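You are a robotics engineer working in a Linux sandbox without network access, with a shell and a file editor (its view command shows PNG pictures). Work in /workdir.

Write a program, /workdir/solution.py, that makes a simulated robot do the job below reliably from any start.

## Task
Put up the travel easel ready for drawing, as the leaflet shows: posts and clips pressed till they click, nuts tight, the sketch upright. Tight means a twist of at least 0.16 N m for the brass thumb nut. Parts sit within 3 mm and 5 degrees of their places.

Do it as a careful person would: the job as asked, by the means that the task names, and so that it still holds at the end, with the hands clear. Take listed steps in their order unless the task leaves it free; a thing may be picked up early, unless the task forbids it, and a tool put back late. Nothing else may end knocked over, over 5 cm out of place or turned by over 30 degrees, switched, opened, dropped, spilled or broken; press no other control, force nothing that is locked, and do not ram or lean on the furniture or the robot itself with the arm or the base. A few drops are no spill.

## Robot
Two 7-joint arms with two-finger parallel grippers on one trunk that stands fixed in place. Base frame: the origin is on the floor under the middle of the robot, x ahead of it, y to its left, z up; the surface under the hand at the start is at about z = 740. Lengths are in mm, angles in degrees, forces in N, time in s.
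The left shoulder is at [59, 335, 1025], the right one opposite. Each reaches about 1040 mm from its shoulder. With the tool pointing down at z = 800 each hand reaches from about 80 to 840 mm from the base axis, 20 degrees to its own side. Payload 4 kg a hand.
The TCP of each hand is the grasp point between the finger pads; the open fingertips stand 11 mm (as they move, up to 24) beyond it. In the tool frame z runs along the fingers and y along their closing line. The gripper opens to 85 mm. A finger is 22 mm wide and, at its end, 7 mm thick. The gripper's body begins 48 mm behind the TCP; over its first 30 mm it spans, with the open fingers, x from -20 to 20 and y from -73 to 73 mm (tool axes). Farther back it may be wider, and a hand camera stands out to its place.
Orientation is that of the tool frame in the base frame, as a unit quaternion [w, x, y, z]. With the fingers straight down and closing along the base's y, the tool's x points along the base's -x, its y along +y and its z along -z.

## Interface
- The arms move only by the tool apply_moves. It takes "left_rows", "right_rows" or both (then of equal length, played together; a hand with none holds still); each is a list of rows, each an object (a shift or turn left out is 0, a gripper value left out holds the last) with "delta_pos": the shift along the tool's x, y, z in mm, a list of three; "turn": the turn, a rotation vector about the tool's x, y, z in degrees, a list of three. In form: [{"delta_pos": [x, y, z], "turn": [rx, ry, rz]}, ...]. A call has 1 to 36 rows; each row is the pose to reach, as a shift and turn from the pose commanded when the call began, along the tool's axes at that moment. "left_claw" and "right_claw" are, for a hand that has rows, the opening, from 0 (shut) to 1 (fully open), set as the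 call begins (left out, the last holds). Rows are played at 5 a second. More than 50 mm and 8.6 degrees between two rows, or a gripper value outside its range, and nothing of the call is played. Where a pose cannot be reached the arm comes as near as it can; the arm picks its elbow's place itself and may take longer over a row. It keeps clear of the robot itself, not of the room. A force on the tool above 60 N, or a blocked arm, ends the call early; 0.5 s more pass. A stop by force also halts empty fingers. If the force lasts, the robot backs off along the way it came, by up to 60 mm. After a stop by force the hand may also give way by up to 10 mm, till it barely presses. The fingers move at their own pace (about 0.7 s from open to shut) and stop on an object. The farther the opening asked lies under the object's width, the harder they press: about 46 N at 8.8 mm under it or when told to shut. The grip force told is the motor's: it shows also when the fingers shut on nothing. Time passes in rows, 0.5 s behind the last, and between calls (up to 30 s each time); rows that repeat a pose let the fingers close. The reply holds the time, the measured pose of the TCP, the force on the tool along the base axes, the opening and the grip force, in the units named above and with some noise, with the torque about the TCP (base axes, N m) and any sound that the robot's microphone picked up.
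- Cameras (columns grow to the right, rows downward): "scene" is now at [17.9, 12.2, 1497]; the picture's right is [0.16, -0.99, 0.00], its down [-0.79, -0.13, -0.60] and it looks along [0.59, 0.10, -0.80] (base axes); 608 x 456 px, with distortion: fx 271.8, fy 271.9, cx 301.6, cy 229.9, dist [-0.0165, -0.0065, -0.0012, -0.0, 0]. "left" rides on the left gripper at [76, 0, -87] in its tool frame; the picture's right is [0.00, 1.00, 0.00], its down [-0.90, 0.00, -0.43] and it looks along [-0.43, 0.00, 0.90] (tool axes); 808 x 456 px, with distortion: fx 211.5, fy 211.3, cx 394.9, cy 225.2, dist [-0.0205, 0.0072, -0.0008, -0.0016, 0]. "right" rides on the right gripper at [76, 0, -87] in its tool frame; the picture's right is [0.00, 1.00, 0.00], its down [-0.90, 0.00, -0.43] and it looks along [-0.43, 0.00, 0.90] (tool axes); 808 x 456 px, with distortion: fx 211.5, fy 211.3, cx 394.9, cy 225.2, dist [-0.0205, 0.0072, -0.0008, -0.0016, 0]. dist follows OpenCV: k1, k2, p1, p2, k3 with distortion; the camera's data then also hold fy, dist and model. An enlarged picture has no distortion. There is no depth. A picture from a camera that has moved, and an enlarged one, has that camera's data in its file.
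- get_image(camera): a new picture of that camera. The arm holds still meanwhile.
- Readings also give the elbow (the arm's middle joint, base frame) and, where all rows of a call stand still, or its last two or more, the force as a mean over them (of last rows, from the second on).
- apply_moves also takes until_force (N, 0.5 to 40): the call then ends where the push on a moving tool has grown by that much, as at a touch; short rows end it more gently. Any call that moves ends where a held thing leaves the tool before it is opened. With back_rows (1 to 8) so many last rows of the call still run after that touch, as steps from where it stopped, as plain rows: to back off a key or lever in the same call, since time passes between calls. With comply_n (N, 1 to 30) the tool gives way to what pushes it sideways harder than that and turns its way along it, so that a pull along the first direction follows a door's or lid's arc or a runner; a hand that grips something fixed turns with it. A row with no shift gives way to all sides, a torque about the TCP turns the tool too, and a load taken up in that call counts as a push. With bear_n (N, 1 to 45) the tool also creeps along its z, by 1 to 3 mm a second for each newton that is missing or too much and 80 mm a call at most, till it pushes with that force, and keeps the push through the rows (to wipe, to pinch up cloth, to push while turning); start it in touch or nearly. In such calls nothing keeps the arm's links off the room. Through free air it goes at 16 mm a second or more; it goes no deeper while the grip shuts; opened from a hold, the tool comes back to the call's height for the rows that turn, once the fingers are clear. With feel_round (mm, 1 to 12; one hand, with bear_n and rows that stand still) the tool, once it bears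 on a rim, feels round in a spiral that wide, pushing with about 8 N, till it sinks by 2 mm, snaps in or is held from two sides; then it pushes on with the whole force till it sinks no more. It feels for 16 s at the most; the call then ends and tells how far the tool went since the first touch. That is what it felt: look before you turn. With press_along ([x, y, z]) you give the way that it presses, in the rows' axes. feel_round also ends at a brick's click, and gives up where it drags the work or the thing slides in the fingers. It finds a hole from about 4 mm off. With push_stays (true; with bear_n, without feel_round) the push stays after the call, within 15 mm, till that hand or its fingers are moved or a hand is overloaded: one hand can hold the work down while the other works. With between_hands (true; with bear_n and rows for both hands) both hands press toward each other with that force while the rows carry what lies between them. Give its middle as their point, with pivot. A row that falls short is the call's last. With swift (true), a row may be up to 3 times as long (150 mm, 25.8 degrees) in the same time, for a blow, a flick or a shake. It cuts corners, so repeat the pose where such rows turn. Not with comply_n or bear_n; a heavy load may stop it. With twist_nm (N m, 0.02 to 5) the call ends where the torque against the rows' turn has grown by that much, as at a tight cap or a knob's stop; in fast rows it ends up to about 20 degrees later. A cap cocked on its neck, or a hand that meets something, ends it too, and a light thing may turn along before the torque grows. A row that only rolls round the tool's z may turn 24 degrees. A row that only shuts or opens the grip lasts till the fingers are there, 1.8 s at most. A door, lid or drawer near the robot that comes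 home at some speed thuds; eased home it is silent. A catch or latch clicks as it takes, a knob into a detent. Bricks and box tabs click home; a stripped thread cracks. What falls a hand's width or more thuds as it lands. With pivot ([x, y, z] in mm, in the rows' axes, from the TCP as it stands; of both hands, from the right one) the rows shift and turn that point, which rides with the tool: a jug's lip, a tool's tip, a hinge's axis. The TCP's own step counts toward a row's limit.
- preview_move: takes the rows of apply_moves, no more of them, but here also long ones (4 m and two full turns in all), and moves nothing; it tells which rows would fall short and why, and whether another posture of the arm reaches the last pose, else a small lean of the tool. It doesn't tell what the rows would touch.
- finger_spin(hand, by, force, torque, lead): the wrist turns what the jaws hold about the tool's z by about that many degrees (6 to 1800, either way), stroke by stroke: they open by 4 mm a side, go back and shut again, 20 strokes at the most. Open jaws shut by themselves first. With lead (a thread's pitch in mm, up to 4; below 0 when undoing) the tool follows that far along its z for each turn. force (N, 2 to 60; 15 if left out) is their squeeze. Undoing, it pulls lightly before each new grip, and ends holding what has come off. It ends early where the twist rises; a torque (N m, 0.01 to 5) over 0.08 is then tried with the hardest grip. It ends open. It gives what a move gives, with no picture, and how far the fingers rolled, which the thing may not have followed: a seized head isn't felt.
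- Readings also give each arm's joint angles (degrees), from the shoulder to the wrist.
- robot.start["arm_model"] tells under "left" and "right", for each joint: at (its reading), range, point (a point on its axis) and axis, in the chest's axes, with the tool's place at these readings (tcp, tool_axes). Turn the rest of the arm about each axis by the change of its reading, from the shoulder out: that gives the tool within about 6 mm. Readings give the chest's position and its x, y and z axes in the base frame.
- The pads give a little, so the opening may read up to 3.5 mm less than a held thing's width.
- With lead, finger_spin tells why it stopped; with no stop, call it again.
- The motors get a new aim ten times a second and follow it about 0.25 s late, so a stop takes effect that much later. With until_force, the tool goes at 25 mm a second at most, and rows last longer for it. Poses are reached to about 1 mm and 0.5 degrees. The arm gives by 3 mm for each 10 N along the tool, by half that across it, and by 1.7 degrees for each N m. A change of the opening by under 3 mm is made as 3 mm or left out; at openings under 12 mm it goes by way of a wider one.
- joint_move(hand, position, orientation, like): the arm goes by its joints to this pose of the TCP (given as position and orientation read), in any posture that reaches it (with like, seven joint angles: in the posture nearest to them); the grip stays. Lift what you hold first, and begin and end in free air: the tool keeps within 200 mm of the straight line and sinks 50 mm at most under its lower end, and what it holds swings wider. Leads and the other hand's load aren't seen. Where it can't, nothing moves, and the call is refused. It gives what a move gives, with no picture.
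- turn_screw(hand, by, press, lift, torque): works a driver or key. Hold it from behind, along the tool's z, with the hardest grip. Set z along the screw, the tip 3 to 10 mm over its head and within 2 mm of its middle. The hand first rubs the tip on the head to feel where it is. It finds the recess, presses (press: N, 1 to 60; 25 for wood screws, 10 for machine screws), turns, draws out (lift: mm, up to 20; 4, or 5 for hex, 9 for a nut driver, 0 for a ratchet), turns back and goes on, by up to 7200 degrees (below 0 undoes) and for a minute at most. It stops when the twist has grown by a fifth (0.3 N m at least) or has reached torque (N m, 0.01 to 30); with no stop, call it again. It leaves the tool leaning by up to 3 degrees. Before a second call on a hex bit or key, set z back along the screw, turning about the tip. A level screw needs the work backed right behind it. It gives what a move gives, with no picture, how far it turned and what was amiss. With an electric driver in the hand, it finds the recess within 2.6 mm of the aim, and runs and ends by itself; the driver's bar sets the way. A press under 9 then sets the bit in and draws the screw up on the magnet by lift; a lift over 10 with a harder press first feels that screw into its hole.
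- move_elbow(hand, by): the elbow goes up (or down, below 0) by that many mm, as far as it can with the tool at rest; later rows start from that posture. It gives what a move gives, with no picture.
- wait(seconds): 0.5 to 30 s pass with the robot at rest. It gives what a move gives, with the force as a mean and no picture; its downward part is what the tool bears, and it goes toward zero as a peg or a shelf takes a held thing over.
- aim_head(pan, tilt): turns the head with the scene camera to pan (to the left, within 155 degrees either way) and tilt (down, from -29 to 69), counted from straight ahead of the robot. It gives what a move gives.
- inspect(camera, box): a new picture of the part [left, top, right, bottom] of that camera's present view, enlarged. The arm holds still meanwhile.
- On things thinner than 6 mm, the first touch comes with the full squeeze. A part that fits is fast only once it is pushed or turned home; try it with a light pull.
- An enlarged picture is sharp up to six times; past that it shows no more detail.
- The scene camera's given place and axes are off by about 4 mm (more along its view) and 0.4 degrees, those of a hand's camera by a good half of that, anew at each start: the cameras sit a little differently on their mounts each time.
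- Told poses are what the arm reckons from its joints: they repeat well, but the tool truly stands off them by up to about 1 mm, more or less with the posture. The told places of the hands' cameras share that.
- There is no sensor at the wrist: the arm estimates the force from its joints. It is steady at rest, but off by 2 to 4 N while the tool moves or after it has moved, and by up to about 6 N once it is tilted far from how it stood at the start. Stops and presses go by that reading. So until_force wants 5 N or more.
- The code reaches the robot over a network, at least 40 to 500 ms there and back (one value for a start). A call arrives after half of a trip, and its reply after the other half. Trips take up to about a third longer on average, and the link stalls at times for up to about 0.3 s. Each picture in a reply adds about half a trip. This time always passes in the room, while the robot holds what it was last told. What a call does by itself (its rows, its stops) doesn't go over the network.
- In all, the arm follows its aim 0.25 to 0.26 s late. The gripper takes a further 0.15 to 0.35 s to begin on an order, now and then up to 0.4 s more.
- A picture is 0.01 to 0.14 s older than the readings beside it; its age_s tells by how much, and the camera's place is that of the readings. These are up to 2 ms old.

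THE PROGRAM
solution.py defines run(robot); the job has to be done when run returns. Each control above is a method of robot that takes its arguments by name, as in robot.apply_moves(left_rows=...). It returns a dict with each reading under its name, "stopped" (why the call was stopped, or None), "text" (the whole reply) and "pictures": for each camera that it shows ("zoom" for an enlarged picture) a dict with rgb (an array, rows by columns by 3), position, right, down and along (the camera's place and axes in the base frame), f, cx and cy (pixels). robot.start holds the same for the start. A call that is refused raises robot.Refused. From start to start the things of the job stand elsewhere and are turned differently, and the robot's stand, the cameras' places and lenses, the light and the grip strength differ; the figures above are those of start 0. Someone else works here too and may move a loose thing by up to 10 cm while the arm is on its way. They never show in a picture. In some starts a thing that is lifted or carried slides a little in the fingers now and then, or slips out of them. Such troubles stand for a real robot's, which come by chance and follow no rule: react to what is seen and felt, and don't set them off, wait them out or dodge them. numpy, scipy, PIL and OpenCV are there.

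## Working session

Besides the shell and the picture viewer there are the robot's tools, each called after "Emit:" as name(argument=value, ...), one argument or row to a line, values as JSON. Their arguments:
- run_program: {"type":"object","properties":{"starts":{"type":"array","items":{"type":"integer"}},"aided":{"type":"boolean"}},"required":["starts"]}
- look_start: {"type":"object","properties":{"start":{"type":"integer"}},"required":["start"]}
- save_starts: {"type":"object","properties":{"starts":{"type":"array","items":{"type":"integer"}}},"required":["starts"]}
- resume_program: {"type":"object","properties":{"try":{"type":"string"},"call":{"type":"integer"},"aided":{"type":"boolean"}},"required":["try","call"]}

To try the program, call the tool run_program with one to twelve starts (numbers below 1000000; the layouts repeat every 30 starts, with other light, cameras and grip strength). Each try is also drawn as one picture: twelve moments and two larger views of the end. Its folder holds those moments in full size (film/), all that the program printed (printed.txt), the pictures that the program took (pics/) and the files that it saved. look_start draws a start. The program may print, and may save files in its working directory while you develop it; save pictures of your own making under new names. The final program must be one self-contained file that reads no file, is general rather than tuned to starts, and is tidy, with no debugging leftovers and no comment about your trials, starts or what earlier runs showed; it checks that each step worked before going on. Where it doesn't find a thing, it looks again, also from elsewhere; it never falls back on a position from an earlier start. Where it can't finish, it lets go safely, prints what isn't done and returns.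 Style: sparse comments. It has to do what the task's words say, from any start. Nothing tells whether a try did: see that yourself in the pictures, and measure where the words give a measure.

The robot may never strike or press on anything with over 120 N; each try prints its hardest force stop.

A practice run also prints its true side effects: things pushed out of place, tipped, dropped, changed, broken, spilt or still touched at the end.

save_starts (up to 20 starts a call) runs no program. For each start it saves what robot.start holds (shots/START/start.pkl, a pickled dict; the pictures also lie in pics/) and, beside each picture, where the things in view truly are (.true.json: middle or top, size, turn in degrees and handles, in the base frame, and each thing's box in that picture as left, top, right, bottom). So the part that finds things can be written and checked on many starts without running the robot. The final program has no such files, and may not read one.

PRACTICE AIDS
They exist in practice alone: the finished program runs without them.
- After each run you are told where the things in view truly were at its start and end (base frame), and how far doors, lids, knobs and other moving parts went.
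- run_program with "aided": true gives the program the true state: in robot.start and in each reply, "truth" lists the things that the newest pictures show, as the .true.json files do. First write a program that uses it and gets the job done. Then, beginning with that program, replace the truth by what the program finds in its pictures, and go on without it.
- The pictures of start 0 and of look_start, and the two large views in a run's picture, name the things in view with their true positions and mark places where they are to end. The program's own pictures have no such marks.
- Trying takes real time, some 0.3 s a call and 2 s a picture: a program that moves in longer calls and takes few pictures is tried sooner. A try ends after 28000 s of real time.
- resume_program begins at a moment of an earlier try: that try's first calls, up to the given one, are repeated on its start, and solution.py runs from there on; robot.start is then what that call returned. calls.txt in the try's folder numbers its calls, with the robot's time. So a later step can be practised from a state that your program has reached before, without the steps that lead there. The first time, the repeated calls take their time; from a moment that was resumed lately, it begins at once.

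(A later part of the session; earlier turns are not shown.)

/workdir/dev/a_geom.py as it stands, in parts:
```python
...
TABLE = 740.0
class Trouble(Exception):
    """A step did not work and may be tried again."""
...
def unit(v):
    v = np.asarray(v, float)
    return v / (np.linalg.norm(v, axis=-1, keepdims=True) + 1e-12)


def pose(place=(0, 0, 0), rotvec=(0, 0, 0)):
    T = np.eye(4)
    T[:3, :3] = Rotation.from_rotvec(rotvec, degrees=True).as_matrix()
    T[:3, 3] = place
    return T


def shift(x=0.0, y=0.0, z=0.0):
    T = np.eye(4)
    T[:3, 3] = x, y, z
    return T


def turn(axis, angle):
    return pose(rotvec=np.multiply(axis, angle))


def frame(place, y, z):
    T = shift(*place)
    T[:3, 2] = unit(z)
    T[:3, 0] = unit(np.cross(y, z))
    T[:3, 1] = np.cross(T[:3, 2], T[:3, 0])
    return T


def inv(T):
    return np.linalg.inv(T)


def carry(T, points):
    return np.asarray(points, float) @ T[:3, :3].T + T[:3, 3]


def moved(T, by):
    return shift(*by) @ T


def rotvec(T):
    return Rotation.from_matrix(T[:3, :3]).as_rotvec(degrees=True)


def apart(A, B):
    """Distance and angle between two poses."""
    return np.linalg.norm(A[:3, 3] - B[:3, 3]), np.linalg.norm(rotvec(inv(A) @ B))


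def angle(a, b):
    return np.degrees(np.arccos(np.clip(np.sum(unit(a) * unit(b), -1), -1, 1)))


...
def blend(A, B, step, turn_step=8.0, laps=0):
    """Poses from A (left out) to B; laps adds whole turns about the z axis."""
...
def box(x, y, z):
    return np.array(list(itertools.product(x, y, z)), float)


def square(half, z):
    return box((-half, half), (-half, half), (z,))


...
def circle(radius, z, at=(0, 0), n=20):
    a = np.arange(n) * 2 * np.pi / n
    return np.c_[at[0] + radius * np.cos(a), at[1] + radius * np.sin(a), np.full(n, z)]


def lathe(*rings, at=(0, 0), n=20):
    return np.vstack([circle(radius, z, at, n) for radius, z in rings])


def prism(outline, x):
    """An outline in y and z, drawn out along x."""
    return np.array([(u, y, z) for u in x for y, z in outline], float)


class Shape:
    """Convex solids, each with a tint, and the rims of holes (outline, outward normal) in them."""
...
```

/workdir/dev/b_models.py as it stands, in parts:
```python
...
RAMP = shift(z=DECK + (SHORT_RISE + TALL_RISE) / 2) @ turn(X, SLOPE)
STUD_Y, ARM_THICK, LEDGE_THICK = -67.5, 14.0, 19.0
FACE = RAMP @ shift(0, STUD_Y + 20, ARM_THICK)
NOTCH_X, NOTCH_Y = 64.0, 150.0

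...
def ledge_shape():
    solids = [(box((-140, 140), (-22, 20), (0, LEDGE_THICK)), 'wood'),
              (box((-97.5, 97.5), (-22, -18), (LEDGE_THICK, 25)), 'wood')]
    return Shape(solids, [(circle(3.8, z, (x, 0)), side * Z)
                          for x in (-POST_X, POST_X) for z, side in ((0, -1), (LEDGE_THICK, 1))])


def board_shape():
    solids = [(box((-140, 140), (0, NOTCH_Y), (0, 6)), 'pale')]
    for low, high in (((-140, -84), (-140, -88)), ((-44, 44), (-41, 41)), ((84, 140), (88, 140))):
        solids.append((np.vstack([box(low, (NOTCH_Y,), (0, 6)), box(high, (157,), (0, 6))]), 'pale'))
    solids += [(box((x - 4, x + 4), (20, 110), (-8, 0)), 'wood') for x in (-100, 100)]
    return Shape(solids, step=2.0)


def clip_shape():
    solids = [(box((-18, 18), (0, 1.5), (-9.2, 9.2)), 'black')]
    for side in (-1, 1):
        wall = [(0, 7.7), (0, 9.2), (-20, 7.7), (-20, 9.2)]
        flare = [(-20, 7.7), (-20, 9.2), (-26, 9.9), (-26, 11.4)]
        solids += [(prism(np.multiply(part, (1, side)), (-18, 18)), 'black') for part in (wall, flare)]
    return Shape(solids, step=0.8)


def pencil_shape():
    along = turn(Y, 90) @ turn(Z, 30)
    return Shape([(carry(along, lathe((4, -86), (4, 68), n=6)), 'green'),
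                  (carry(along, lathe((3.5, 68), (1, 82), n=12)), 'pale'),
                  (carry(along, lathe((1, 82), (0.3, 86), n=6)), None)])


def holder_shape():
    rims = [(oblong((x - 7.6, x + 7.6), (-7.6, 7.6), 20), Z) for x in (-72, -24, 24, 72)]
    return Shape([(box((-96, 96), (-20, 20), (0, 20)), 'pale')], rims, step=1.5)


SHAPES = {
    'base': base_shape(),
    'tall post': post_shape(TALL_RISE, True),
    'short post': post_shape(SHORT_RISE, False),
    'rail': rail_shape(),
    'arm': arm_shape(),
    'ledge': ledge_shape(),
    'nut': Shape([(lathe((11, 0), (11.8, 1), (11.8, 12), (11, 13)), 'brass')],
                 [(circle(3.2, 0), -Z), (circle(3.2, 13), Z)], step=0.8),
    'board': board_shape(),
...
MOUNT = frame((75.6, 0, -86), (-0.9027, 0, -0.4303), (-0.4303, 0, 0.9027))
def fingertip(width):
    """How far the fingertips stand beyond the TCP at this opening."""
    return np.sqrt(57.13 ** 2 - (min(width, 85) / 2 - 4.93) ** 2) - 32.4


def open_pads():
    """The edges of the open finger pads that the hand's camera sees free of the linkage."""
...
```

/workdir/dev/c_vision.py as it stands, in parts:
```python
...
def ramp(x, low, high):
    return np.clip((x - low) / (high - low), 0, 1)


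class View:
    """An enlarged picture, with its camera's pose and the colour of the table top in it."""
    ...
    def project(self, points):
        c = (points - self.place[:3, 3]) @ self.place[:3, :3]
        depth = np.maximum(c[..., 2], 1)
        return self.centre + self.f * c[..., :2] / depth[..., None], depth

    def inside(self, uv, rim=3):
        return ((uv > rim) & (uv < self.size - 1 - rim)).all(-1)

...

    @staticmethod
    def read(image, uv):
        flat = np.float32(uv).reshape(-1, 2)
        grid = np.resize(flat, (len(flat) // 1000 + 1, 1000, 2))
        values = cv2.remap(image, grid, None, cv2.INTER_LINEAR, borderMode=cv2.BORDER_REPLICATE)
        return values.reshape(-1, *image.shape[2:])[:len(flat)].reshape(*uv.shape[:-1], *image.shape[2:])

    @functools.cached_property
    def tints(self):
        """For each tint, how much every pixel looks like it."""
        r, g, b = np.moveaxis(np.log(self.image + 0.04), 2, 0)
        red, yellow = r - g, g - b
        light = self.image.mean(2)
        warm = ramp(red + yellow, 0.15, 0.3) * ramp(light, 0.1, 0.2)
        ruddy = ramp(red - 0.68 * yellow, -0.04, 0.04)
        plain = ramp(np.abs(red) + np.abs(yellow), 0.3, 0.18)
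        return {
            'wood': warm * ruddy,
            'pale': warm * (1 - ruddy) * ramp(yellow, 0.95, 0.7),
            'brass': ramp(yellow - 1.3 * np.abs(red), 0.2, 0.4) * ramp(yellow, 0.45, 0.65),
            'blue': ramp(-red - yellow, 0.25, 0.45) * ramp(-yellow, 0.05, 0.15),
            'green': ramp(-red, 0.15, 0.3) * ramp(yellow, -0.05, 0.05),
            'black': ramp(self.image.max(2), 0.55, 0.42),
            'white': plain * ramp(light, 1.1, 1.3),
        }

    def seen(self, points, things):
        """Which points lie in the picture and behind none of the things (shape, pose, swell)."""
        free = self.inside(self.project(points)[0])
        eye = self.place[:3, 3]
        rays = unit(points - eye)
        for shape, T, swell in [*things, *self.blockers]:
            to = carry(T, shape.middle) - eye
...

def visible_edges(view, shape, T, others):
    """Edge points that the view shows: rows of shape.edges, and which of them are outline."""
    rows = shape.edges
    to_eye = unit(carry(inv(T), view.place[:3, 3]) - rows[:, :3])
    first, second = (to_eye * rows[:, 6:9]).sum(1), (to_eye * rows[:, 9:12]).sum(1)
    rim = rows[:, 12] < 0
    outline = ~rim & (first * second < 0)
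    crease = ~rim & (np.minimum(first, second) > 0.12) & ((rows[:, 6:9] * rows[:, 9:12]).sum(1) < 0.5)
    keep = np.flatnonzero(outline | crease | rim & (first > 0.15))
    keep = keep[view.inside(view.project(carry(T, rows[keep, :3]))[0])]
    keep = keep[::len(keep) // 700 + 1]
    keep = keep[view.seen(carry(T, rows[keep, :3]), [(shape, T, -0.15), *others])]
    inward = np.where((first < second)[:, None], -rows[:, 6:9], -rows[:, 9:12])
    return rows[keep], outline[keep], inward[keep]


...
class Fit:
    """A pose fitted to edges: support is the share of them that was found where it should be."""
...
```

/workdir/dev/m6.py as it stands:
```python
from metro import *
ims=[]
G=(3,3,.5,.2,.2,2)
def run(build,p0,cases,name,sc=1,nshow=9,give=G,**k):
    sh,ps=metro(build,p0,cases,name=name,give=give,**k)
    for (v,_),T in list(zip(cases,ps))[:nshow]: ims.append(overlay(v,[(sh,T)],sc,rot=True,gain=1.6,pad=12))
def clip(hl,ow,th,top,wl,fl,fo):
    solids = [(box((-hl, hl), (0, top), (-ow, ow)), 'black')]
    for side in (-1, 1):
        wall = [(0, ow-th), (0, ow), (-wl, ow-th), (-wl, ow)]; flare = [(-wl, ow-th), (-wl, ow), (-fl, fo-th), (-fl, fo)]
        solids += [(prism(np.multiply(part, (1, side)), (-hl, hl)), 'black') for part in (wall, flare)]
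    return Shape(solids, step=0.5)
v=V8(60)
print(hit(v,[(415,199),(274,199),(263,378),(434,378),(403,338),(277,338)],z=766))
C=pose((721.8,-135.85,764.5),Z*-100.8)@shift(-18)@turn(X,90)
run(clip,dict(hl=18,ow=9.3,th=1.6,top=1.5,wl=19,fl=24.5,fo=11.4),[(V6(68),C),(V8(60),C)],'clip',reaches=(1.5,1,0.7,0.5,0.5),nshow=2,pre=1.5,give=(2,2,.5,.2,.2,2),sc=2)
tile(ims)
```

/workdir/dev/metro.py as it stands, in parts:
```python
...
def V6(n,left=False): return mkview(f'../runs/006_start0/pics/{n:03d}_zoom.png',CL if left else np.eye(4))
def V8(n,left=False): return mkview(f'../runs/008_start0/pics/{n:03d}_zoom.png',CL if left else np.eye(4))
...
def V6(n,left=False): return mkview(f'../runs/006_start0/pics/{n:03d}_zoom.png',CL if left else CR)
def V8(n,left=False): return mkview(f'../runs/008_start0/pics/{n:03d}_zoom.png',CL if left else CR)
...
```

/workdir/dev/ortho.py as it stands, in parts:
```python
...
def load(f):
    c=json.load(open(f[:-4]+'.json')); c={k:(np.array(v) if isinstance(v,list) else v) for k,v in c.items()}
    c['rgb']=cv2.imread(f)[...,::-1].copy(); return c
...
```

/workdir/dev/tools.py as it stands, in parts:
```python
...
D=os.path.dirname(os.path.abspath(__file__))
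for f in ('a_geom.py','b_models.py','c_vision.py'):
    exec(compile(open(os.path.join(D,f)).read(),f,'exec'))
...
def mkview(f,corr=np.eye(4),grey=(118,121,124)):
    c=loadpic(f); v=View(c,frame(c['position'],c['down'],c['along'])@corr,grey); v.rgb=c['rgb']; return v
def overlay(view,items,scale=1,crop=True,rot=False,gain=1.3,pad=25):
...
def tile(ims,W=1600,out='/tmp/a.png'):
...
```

View /tmp/a.png

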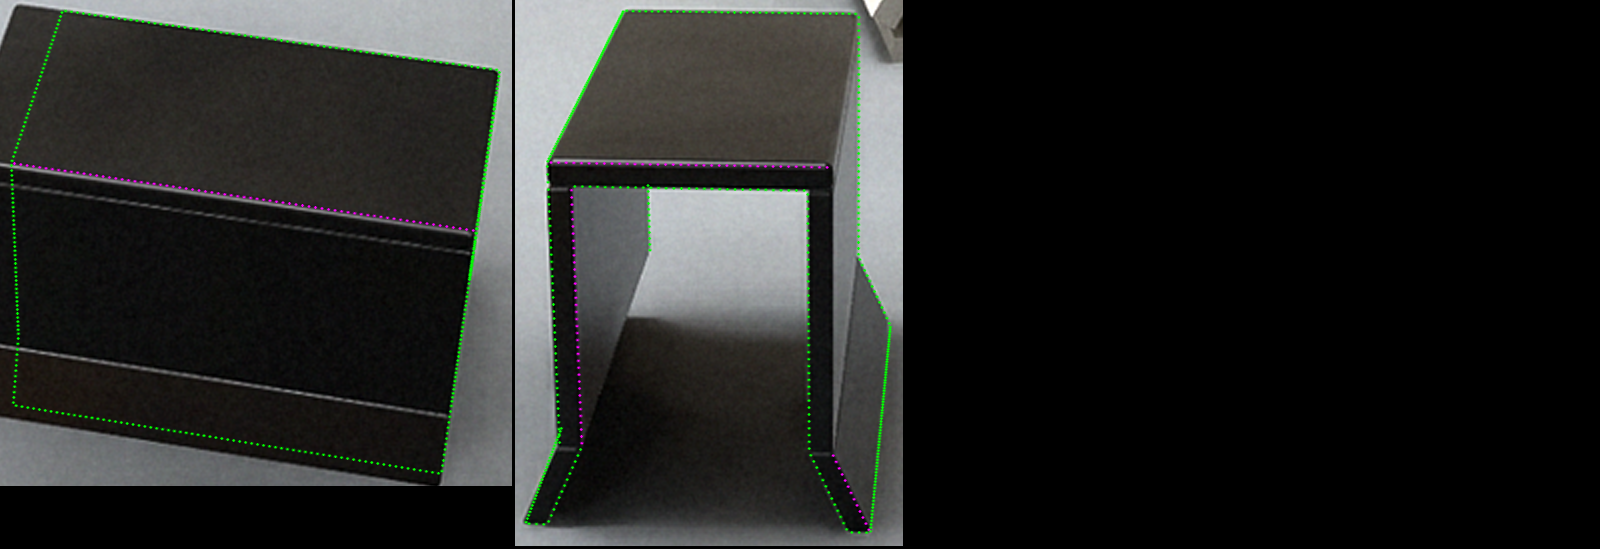

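```bash
cd /workdir/dev; sed -i 's/^C=pose.*/C=pose((721.8,-137.5,765.7),Z*-101.3)@shift(-19.5)@turn(X,90)/; s/dict(hl=18,ow=9.3,th=1.6,top=1.5,wl=19,fl=24.5,fo=11.4)/dict(hl=19.7,ow=9.25,th=1.5,top=1.6,wl=19,fl=25,fo=11.8)/; s/reaches=(1.5,1,0.7,0.5,0.5),nshow=2,pre=1.5,give=(2,2,.5,.2,.2,2)/reaches=(2,1.5,1,0.7,0.5,0.5),nshow=2,pre=3,give=(3,3,.5,.2,.2,2)/; /^print(hit/d' m6.py; python m6.py
```

```text
clip hl=19.64(0.07) ow=9.36(0.04) th=1.58(0.03) top=1.57(0.05) wl=18.87(0.17) fl=24.69(0.11) fo=11.96(0.05)
     [ 722.56 -116.14  767.21] yaw -101.22 tilt 89.78 1.0 0.93
     [ 725.29 -120.39  765.54] yaw -101.42 tilt 90.15 0.97 0.89
```

```bash
cd /workdir/dev; cat >> m6.py <<'E'
for s in (0.98,1.0,1.02,1.04,1.06):
    sh=clip(19.65*s,9.36*s,1.58*s,1.57*s,18.9*s,24.7*s,11.96*s); out=[]
    for v,T in ((V6(68),pose((722.56,-116.14,767.21),Z*-101.3)),(V8(60),pose((725.29,-120.39,765.54),Z*-101.3))):
        T=T@turn(X,90); e=v.place[:3,3]; T[:3,3]=e+(T[:3,3]-e)*s
        f=Fit(sh,T,[v],give=(5,5,5,.2,.2,2),reach=1); out+= [f.pose[:3,3],round(f.pose[2,3]-24.7*s,2),round(f.support,2)]
    print(s,*out)
print(V6(68).place[:3,3],V8(60).place[:3,3])
E
python m6.py
```

```text
clip hl=19.64(0.07) ow=9.36(0.04) th=1.58(0.03) top=1.57(0.05) wl=18.87(0.17) fl=24.69(0.11) fo=11.96(0.05)
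     [ 722.56 -116.14  767.21] yaw -101.22 tilt 89.78 1.0 0.93
     [ 725.29 -120.39  765.54] yaw -101.42 tilt 90.15 0.97 0.89
0.98 [ 719.74 -115.98  769.9 ] 745.69 1.0 [ 724.96 -123.84  766.59] 742.39 0.98
1.0 [ 722.58 -116.14  767.18] 742.48 1.0 [ 725.31 -120.34  765.53] 740.83 0.97
1.02 [ 725.41 -116.3   764.46] 739.27 1.0 [ 725.66 -116.83  764.47] 739.27 0.98
1.04 [ 728.25 -116.46  761.74] 736.05 1.0 [ 726.01 -113.33  763.41] 737.72 0.98
1.06 [ 731.09 -116.63  759.02] 732.84 1.0 [ 726.36 -109.83  762.35] 736.16 0.98
[ 580.71 -108.    903.13] [ 707.75 -295.45  818.57]
```

```bash
cd /workdir/dev; python - <<'E'
import re
s=open('b_models.py').read()
s=s.replace("STUD_Y, ARM_THICK, LEDGE_THICK = -67.5, 14.0, 19.0","STUD_Y, ARM_THICK, LEDGE_THICK = -67.3, 15.0, 18.0")
s=s.replace("NOTCH_X, NOTCH_Y = 64.0, 150.0","NOTCH_X, NOTCH_Y = 65.0, 150.0")
s=s.replace("box((-97.5, 97.5), (-22, -18), (LEDGE_THICK, 25))","box((-98, 98), (-22, -18), (LEDGE_THICK, 25))")
s=s.replace("(((-140, -84), (-140, -88)), ((-44, 44), (-41, 41)), ((84, 140), (88, 140)))","(((-140, -85.5), (-140, -89)), ((-44.5, 44.5), (-41, 41)), ((85.5, 140), (89, 140)))")
s=s.replace("(box((x - 4, x + 4), (20, 110), (-8, 0)), 'wood') for x in (-100, 100)","(box((x - 5, x + 5), (27, 116), (-8, 0)), 'wood') for x in (-98.5, 98.5)")
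a=s.index('def clip_shape'); b=s.index('def pencil_shape')
s=s[:a]+'''def clip_shape():
    solids = [(box((-20, 20), (0, 1.6), (-9.5, 9.5)), 'black')]
    for side in (-1, 1):
        wall = [(0, 7.9), (0, 9.5), (-19.2, 7.9), (-19.2, 9.5)]
        flare = [(-19.2, 7.9), (-19.2, 9.5), (-24.8, 10.5), (-24.8, 12.1)]
        solids += [(prism(np.multiply(part, (1, side)), (-20, 20)), 'black') for part in (wall, flare)]
    return Shape(solids, step=0.8)


'''+s[b:]
s=s.replace("box((-96, 96), (-20, 20), (0, 20))","box((-96, 96), (-22, 22), (0, 20))")
s=s.replace("""Shape([(lathe((11, 0), (11.8, 1), (11.8, 12), (11, 13)), 'brass')],
                 [(circle(3.2, 0), -Z), (circle(3.2, 13), Z)], step=0.8)""","""Shape([(lathe((11.2, 3), (11.8, 3.6), (11.8, 12.4), (11.2, 13)), 'brass'),
                  (lathe((7, 0), (7, 3)), 'brass')],
                 [(circle(3.3, 0), -Z), (circle(3.3, 13), Z)], step=0.8)""")
s+='''

@functools.cache
def gripper(width):
    """The gripper at an opening, with the camera and the wrist, in the tool's frame."""
    tip, gap = fingertip(width), width / 2
    arc = [(6 + 5 * np.cos(a), tip - 5 + 5 * np.sin(a)) for a in np.radians([0, 45, 90])]
    pad = [(x * side, y, z) for x, z in [(11, tip - 38), *arc] for side in (-1, 1) for y in (gap, gap + 6.6)]
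    finger = prism([(gap + 6, tip - 5), (gap + 10, tip - 10), (gap + 15, tip - 32), (gap + 6, tip - 38)], (-8, 8))
    knuckle = prism([(gap + 6, tip - 38), (gap + 15, tip - 30), (gap + 30, tip - 47), (gap + 31, tip - 55),
                     (60 + width / 11, -66 - width / 4), (30, -95)], (-14, 14))
    link = prism([(gap + 3, tip - 42), (gap + 13, tip - 42), (20, -80), (6, -72)], (-20, 20))
    solids = [np.multiply(part, (1, side, 1)) for part in (pad, finger, knuckle, link) for side in (-1, 1)]
    solids += [np.vstack([box((-22, 22), (-38, 38), (-62,)), lathe((45, -100), (47, -360), n=8)]),
               box((-62, -30), (-25, 25), (-140, -88)), box((40, 98), (-18, 18), (-122, -80)),
               box((0, 97), (-47, 47), (-182, -146))]
    return Shape([(solid, 'black') for solid in solids])
'''
open('b_models.py','w').write(s)
E
cat > k1.py <<'E'
from tools import *
L=pickle.load(open('../runs/008_start0/log.pkl','rb'))
def TT(r,h):
    w,x,y,z=r[h+'_orientation']; return pose(r[h+'_position'],Rotation.from_quat([x,y,z,w]).as_rotvec(degrees=True))
last=None; zs=[]
for n,k,r,p in L:
    if 'left_position' in r: last=r
    if n=='inspect': zs.append(last)
ims=[]
for f,r in zip((80,82,86),zs[-3:]):
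    v=mkview(f'../runs/008_start0/pics/{f:03d}_zoom.png')
    g=gripper(20); T=TT(r,'right')
    if f>80: T=moved(T,Fit(SHAPES['arm'],T@shift(z=27)@turn(Y,180)@turn(Z,90)@shift(y=-3),[v],give=(8,8,8,.5,.5,.5),reach=8).change[:3]*0)
    ims.append(overlay(v,[(g,T)],2,gain=1.5))
tile(ims)
for f in glob.glob('../runs/00[68]_start0/log.pkl'):
  for n,k,r,p in pickle.load(open(f,'rb')):
    if n!='wait': continue
    for h,side in (('left',1),('right',-1)):
        T=TT(r,h); S=np.array([59,335*side,1025.]); W=T[:3,3]-309.5*T[:3,2]; v=W-S; d=np.linalg.norm(v); u=v/d
        al=(420.8**2-314.3**2+d*d)/(2*d); up=unit(Z-u*u[2]); E=S+u*al+up*np.sqrt(max(420.8**2-al**2,0))
        e=np.array(r[h+'_elbow'])-S-u*al; sw=np.degrees(np.arctan2(e@np.cross(u,up),e@up))
        fo=unit(W-E); c=np.cross(fo,T[:3,2]); roll=np.degrees(np.arctan2(np.cross(c,-T[:3,1])@T[:3,2],-c@T[:3,1]))*side
        key=(h,tuple(np.round(T[:3,3]/5)))
        if key in globals().setdefault('seen',set()): continue
        seen.add(key); print(h,int(d),'sw',int(sw*side),'bend',int(angle(fo,T[:3,2])),'roll',int(roll),np.int32(r[h+'_joint angles']))
E
python k1.py
```

```text
left 645 sw -26 bend 87 roll 162 [  3  47 -32  57  18  88 149]
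right 534 sw -9 bend 84 roll 179 [-32  11 -40  87   7  84 172]
left 623 sw -17 bend 77 roll 107 [  3  42 -22  65   5  76  97]
left 462 sw -2 bend 30 roll 25 [  9  22  -5 103  -8  30  22]
left 647 sw 23 bend 86 roll -116 [  46   48   31   59    0   82 -102]
left 501 sw 9 bend 45 roll -69 [ 44  27  19  96  14  41 -57]
left 246 sw -22 bend 27 roll -132 [  9 -25  25 145   0  18 176]
left 514 sw 4 bend 75 roll 179 [  15   11   19   93   -4   75 -175]
right 580 sw 4 bend 80 roll -43 [-23  54   6  76 -47  83 -41]
right 637 sw 2 bend 64 roll -65 [ -4  63   4  60 -55  67 -63]
left 482 sw 0 bend 86 roll -55 [-11  22   2  99 -62  87 -54]
right 425 sw 7 bend 90 roll -30 [  7  39  12 111 -91  98 -30]
```

View /tmp/a.png

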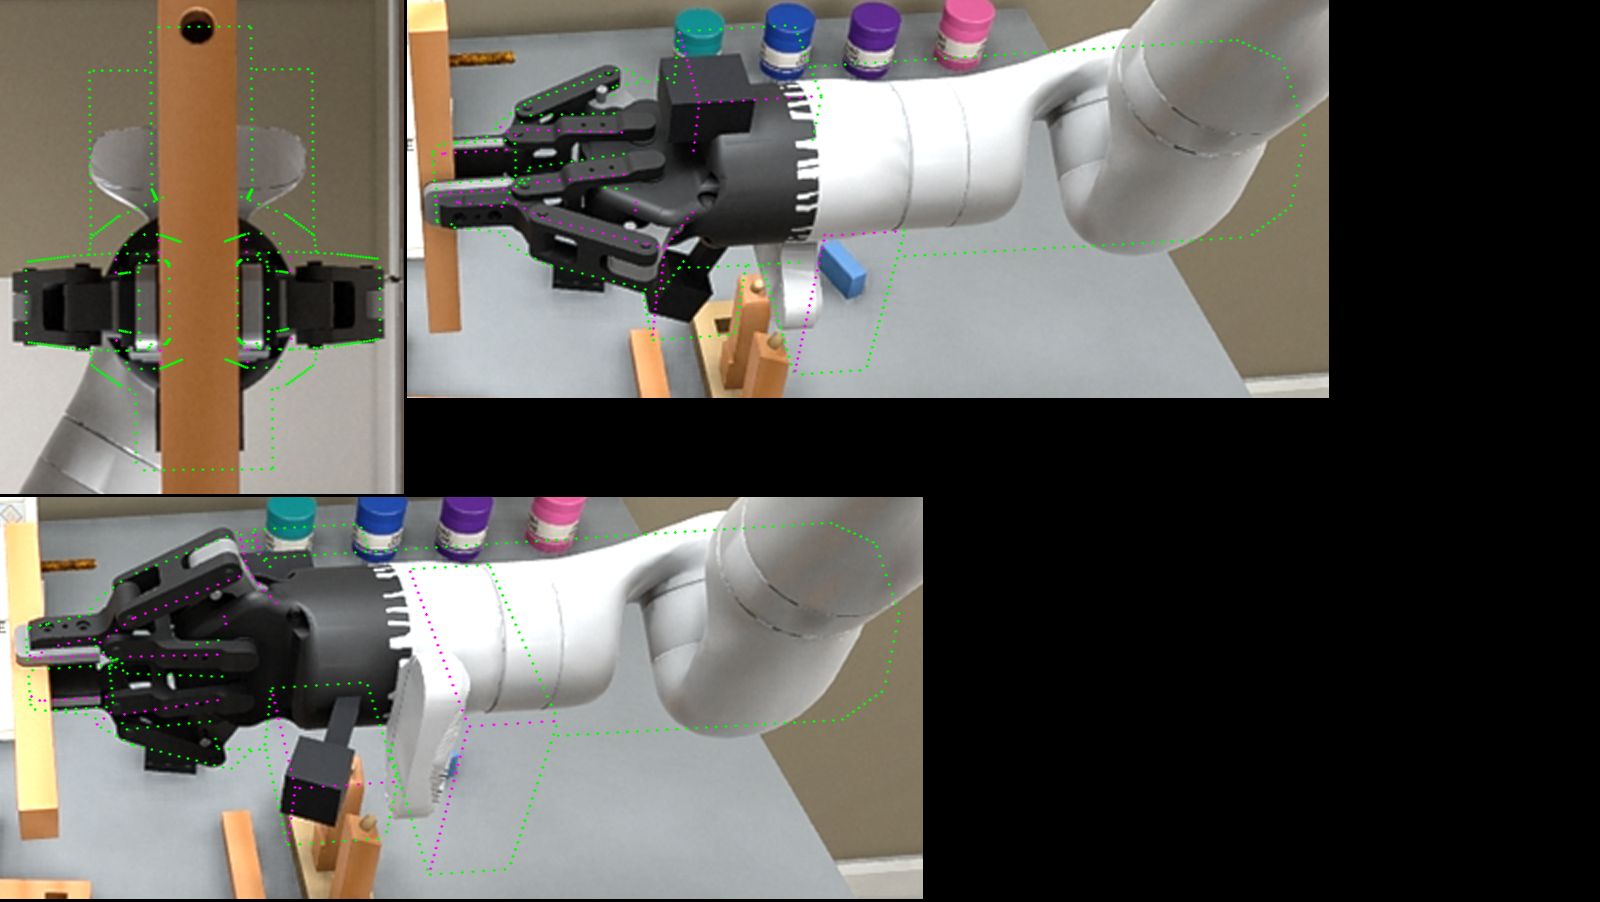

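```bash
cd /workdir/dev; python - <<'E'
s=open('b_models.py').read()
s=s.replace("""box((-62, -30), (-25, 25), (-140, -88)), box((40, 98), (-18, 18), (-122, -80)),
               box((0, 97), (-47, 47), (-182, -146))]""","""box((-60, -30), (-22, 22), (-128, -82)), box((40, 95), (-17, 17), (-118, -80)),
               box((0, 84), (-47, 47), (-165, -130))]""")
s=s.replace("(60 + width / 11, -66 - width / 4)","(62 + width / 14, -66 - width / 4)")
open('b_models.py','w').write(s)
s=open('c_vision.py').read()
s=s.replace('''def visible_edges(''','''def camera_pose(picture):
    return frame(picture['position'], picture['down'], picture['along'])


def table_grey(picture):
    """The commonest colour on the table top."""
    view = View(picture, camera_pose(picture), (1, 1, 1))
    uv = view.project(box(range(320, 800, 16), range(-450, 500, 16), (TABLE,)))[0]
    colours = view.read(view.image, uv[view.inside(uv)]) + 1
    logs = np.log(colours)
    traits = np.c_[np.diff(logs) / 0.05, logs[:, 1] / 0.2]
    likeness = np.exp(-((traits[:, None] - traits) ** 2).sum(2))
    return np.average(colours, 0, likeness[likeness.sum(1).argmax()])


def stitch(pictures):
    """One picture from enlarged ones that a camera took from the same place."""
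    f = pictures[0]['f']
    spans = np.array([[(np.array(corner) - (p['cx'], p['cy'])) * f / p['f']
                       for corner in ((0, 0), p['rgb'].shape[1::-1])] for p in pictures])
    low, high = spans.min((0, 1)), spans.max((0, 1))
    rgb = np.zeros((*(high - low).astype(int)[::-1], 3), np.uint8)
    for p, span in zip(pictures, spans):
        cv2.warpAffine(p['rgb'], np.c_[np.eye(2) * f / p['f'], span[0] - low], rgb.shape[1::-1], rgb,
                       borderMode=cv2.BORDER_TRANSPARENT)
    return dict(pictures[0], rgb=rgb, cx=-low[0], cy=-low[1])


def visible_edges(''',1)
open('c_vision.py','w').write(s)
E
cat > e_robot.py <<'E'


# ---------------------------------------------------------------- the arms

UPPER_ARM, FOREARM, WRIST = 420.8, 314.3, 309.5
DOWN = turn(Y, 180)


class Rig:
    """The robot's calls and its latest readings."""

    def __init__(self, robot):
        self.robot, self.last = robot, robot.start
        self.lenses = robot.start['pictures']
        self.greys = {name: table_grey(picture) for name, picture in self.lenses.items()}

    def call(self, method, **arguments):
        try:
            reply = getattr(self.robot, method)(**arguments)
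        except self.robot.Refused as refusal:
            raise Trouble(f'{method} was refused: {refusal}')
        if 'left_position' in reply:
            self.last = reply
        return reply

    def enlarge(self, camera, middle, zoom):
        size = np.array(self.lenses[camera]['rgb'].shape[1::-1])
        half = size / 2 / np.clip(zoom, 1.01, 6)
        middle = np.clip(middle, half, size - half)
        corners = np.r_[middle - half, middle + half].round().astype(int)
        return self.call('inspect', camera=camera, box=corners.tolist())['pictures']['zoom']


class Hand:
    def __init__(self, rig, name):
        self.rig, self.name = rig, name
        self.side = 1 if name == 'left' else -1
        self.shoulder = np.add(rig.last['chest position'], (59, 335.3 * self.side, 0))
        self.home = pose((210, 600 * self.side, 1050), Z * (180 + 20 * self.side)) @ DOWN
        self.mount = MOUNT

    def reading(self, name):
        return self.rig.last[f'{self.name}_{name}']

    @property
    def pose(self):
        w, x, y, z = self.reading('orientation')
        return pose(self.reading('position'), Rotation.from_quat([x, y, z, w]).as_rotvec(degrees=True))

    @property
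    def width(self):
        return self.reading('width')

    def posture(self, T):
        """Stretch of the arm, bend of the wrist and roll of the last joint at tool poses."""
        z = T[..., :3, 2]
        line = T[..., :3, 3] - WRIST * z - self.shoulder
        stretch, way = np.linalg.norm(line, axis=-1, keepdims=True), unit(line)
        along = (UPPER_ARM ** 2 - FOREARM ** 2 + stretch ** 2) / (2 * stretch)
        elbow = way * along + unit(Z - way * way[..., 2:]) * np.sqrt(np.maximum(UPPER_ARM ** 2 - along ** 2, 0))
        axis = np.cross(line - elbow, z)
        roll = np.degrees(np.arctan2((axis * T[..., :3, 0]).sum(-1), -(axis * T[..., :3, 1]).sum(-1)))
        return stretch[..., 0], angle(line - elbow, z), -roll * self.side

    def strain(self, T):
        """A cost that grows toward the arm's limits and is infinite beyond them."""
        stretch, bend, roll = self.posture(T)
        shares = np.array([ramp(stretch, 680, 727), ramp(stretch, 380, 290), ramp(bend, 95, 112),
                           0.7 * ramp(bend, 25, 5), ramp(np.abs(roll), 125, 168)])
        return np.where(shares.max(0) < 1, 2 * (shares ** 2).sum(0), np.inf)

    def within_reach(self, T):
        """The pose, drawn level toward the shoulder as far as the arm's length demands."""
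        line = T[:3, 3] - WRIST * T[:3, 2] - self.shoulder
        out = np.hypot(*line[:2])
        allowed = np.clip(out, *np.sqrt(np.maximum(np.square([290, 727]) - line[2] ** 2, 0)))
        return moved(T, np.r_[line[:2], 0] * (allowed / out - 1))

    def rows(self, poses):
        back = inv(self.pose)
        return [{'delta_pos': (back @ T)[:3, 3].tolist(), 'turn': rotvec(back @ T).tolist()} for T in poses]

    def reaches(self, poses):
        rows = self.rows(poses[::-(len(poses) // 36 + 1)][::-1])
        return 'short' not in self.rig.call('preview_move', **{f'{self.name}_rows': rows})['text']

    def move(self, poses, width=None, **how):
        """One call through the poses."""
        if width is not None:
            how[f'{self.name}_claw'] = float(np.clip(width / 85, 0, 1))
        return self.rig.call('apply_moves', **{f'{self.name}_rows': self.rows(poses)}, **how)

    def follow(self, poses, width=None):
        """Goes through the poses in free air."""
        for start in range(0, len(poses), 20):
            part = poses[start:start + 20]
            stopped = self.move(part + part[-1:], width)['stopped']
            distance, twist = apart(self.pose, part[-1])
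            if stopped or distance > 8 or twist > 4:
                raise Trouble(f'the {self.name} hand stopped short: {stopped}')

    def line(self, T, width=None, step=30):
        self.follow(blend(self.pose, T, step), width)

    def jaws(self, width):
        return self.move([self.pose], width)

    def look(self, points):
        """An enlarged picture of the points."""
        place, lens = self.pose @ self.mount, self.rig.lenses[self.name]
        size = np.array(lens['rgb'].shape[1::-1])
        seen = carry(inv(place), points)
        uv = np.clip(lens['f'] * seen[:, :2] / np.maximum(seen[:, 2:], 1) + (lens['cx'], lens['cy']), 0, size)
        picture = self.rig.enlarge(self.name, (uv.min(0) + uv.max(0)) / 2, (size / (np.ptp(uv, axis=0) + 16)).min())
        view = View(picture, place, self.rig.greys[self.name])
        view.blockers = [(gripper(round(self.width)), self.pose, 1.5)]
        return view

    def calibrate(self):
        """Finds how the camera sits on the hand from the open fingers in its picture."""
        pads = open_pads()
        view = self.look(carry(self.pose, np.vstack([pads.corners, pads.corners + 15 * Z])))
        view.place, view.blockers, T = MOUNT, [], np.eye(4)
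        for reach in (7, 1.5):
            fit = Fit(pads, T, [view], give=(4, 4, 4, 0.25, 0.25, 0.25), axes=MOUNT, reach=reach)
            T = fit.pose
        self.mount = inv(T) @ MOUNT
        return fit.support > 0.7
E
cat > s1.py <<'E'
import pickle
def run(robot):
    rig = Rig(robot); hands = [Hand(rig, n) for n in ('left', 'right')]
    for h in hands:
        ok = h.calibrate()
        for laps in (0, 1, -1):
            P = [h.within_reach(T) for T in blend(h.pose, h.home, 40, laps=laps)]
            roll = np.unwrap(h.posture(np.array([h.pose] + P))[2], period=360)
            roll += 360 * round((h.reading('joint angles')[6] - roll[0]) / 360)
            if abs(roll[-1]) < 170: break
        r = h.reaches(P); h.follow(P); print(h.name, ok, laps, r, np.round(roll[[0, -1]]), h.reading('joint angles'), np.round(apart(h.pose, h.home), 1))
    rig.call('aim_head', pan=4, tilt=57)
    pics = [rig.enlarge('scene', (u, v), 3.2) for v in (145, 280) for u in (120, 304, 488)]
    pickle.dump(dict(p=stitch(pics), greys=rig.greys), open('survey.pkl', 'wb'))
E
cat a_geom.py b_models.py c_vision.py e_robot.py s1.py > ../solution.py; sed -i "s/'c_vision.py'):/'c_vision.py','d_search.py','e_robot.py'):/" tools.py; touch d_search.py
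python - <<'E'
from tools import *
class R: pass
r=R(); r.start=pickle.load(open('../shots/9/start.pkl','rb'))
rig=Rig(r); print(rig.greys)
for n in ('left','right'):
    h=Hand(rig,n); print(h.posture(h.pose),h.reading('joint angles'),h.posture(h.home),h.strain(h.home))
E
```

```text
{'scene': array([120.54, 118.12, 110.35], dtype=float32), 'right': array([136.15, 138.76, 131.09], dtype=float32), 'left': array([149.23, 148.43, 140.6 ], dtype=float32)}
(array(530.35), np.float64(73.60999377237205), np.float64(137.29816795517937)) [38.2, 17.2, -5.3, 89.5, 1.6, 73.4, 136.2] (array(452.81), np.float64(74.12146141047415), np.float64(40.2900835763698)) 0.0
(array(539.06), np.float64(82.29872408428454), np.float64(-162.03563642502758)) [25.0, 14.8, 57.5, 88.2, -12.5, 83.9, -146.8] (array(452.7), np.float64(74.12126746803445), np.float64(40.27144494443758)) 0.0
```

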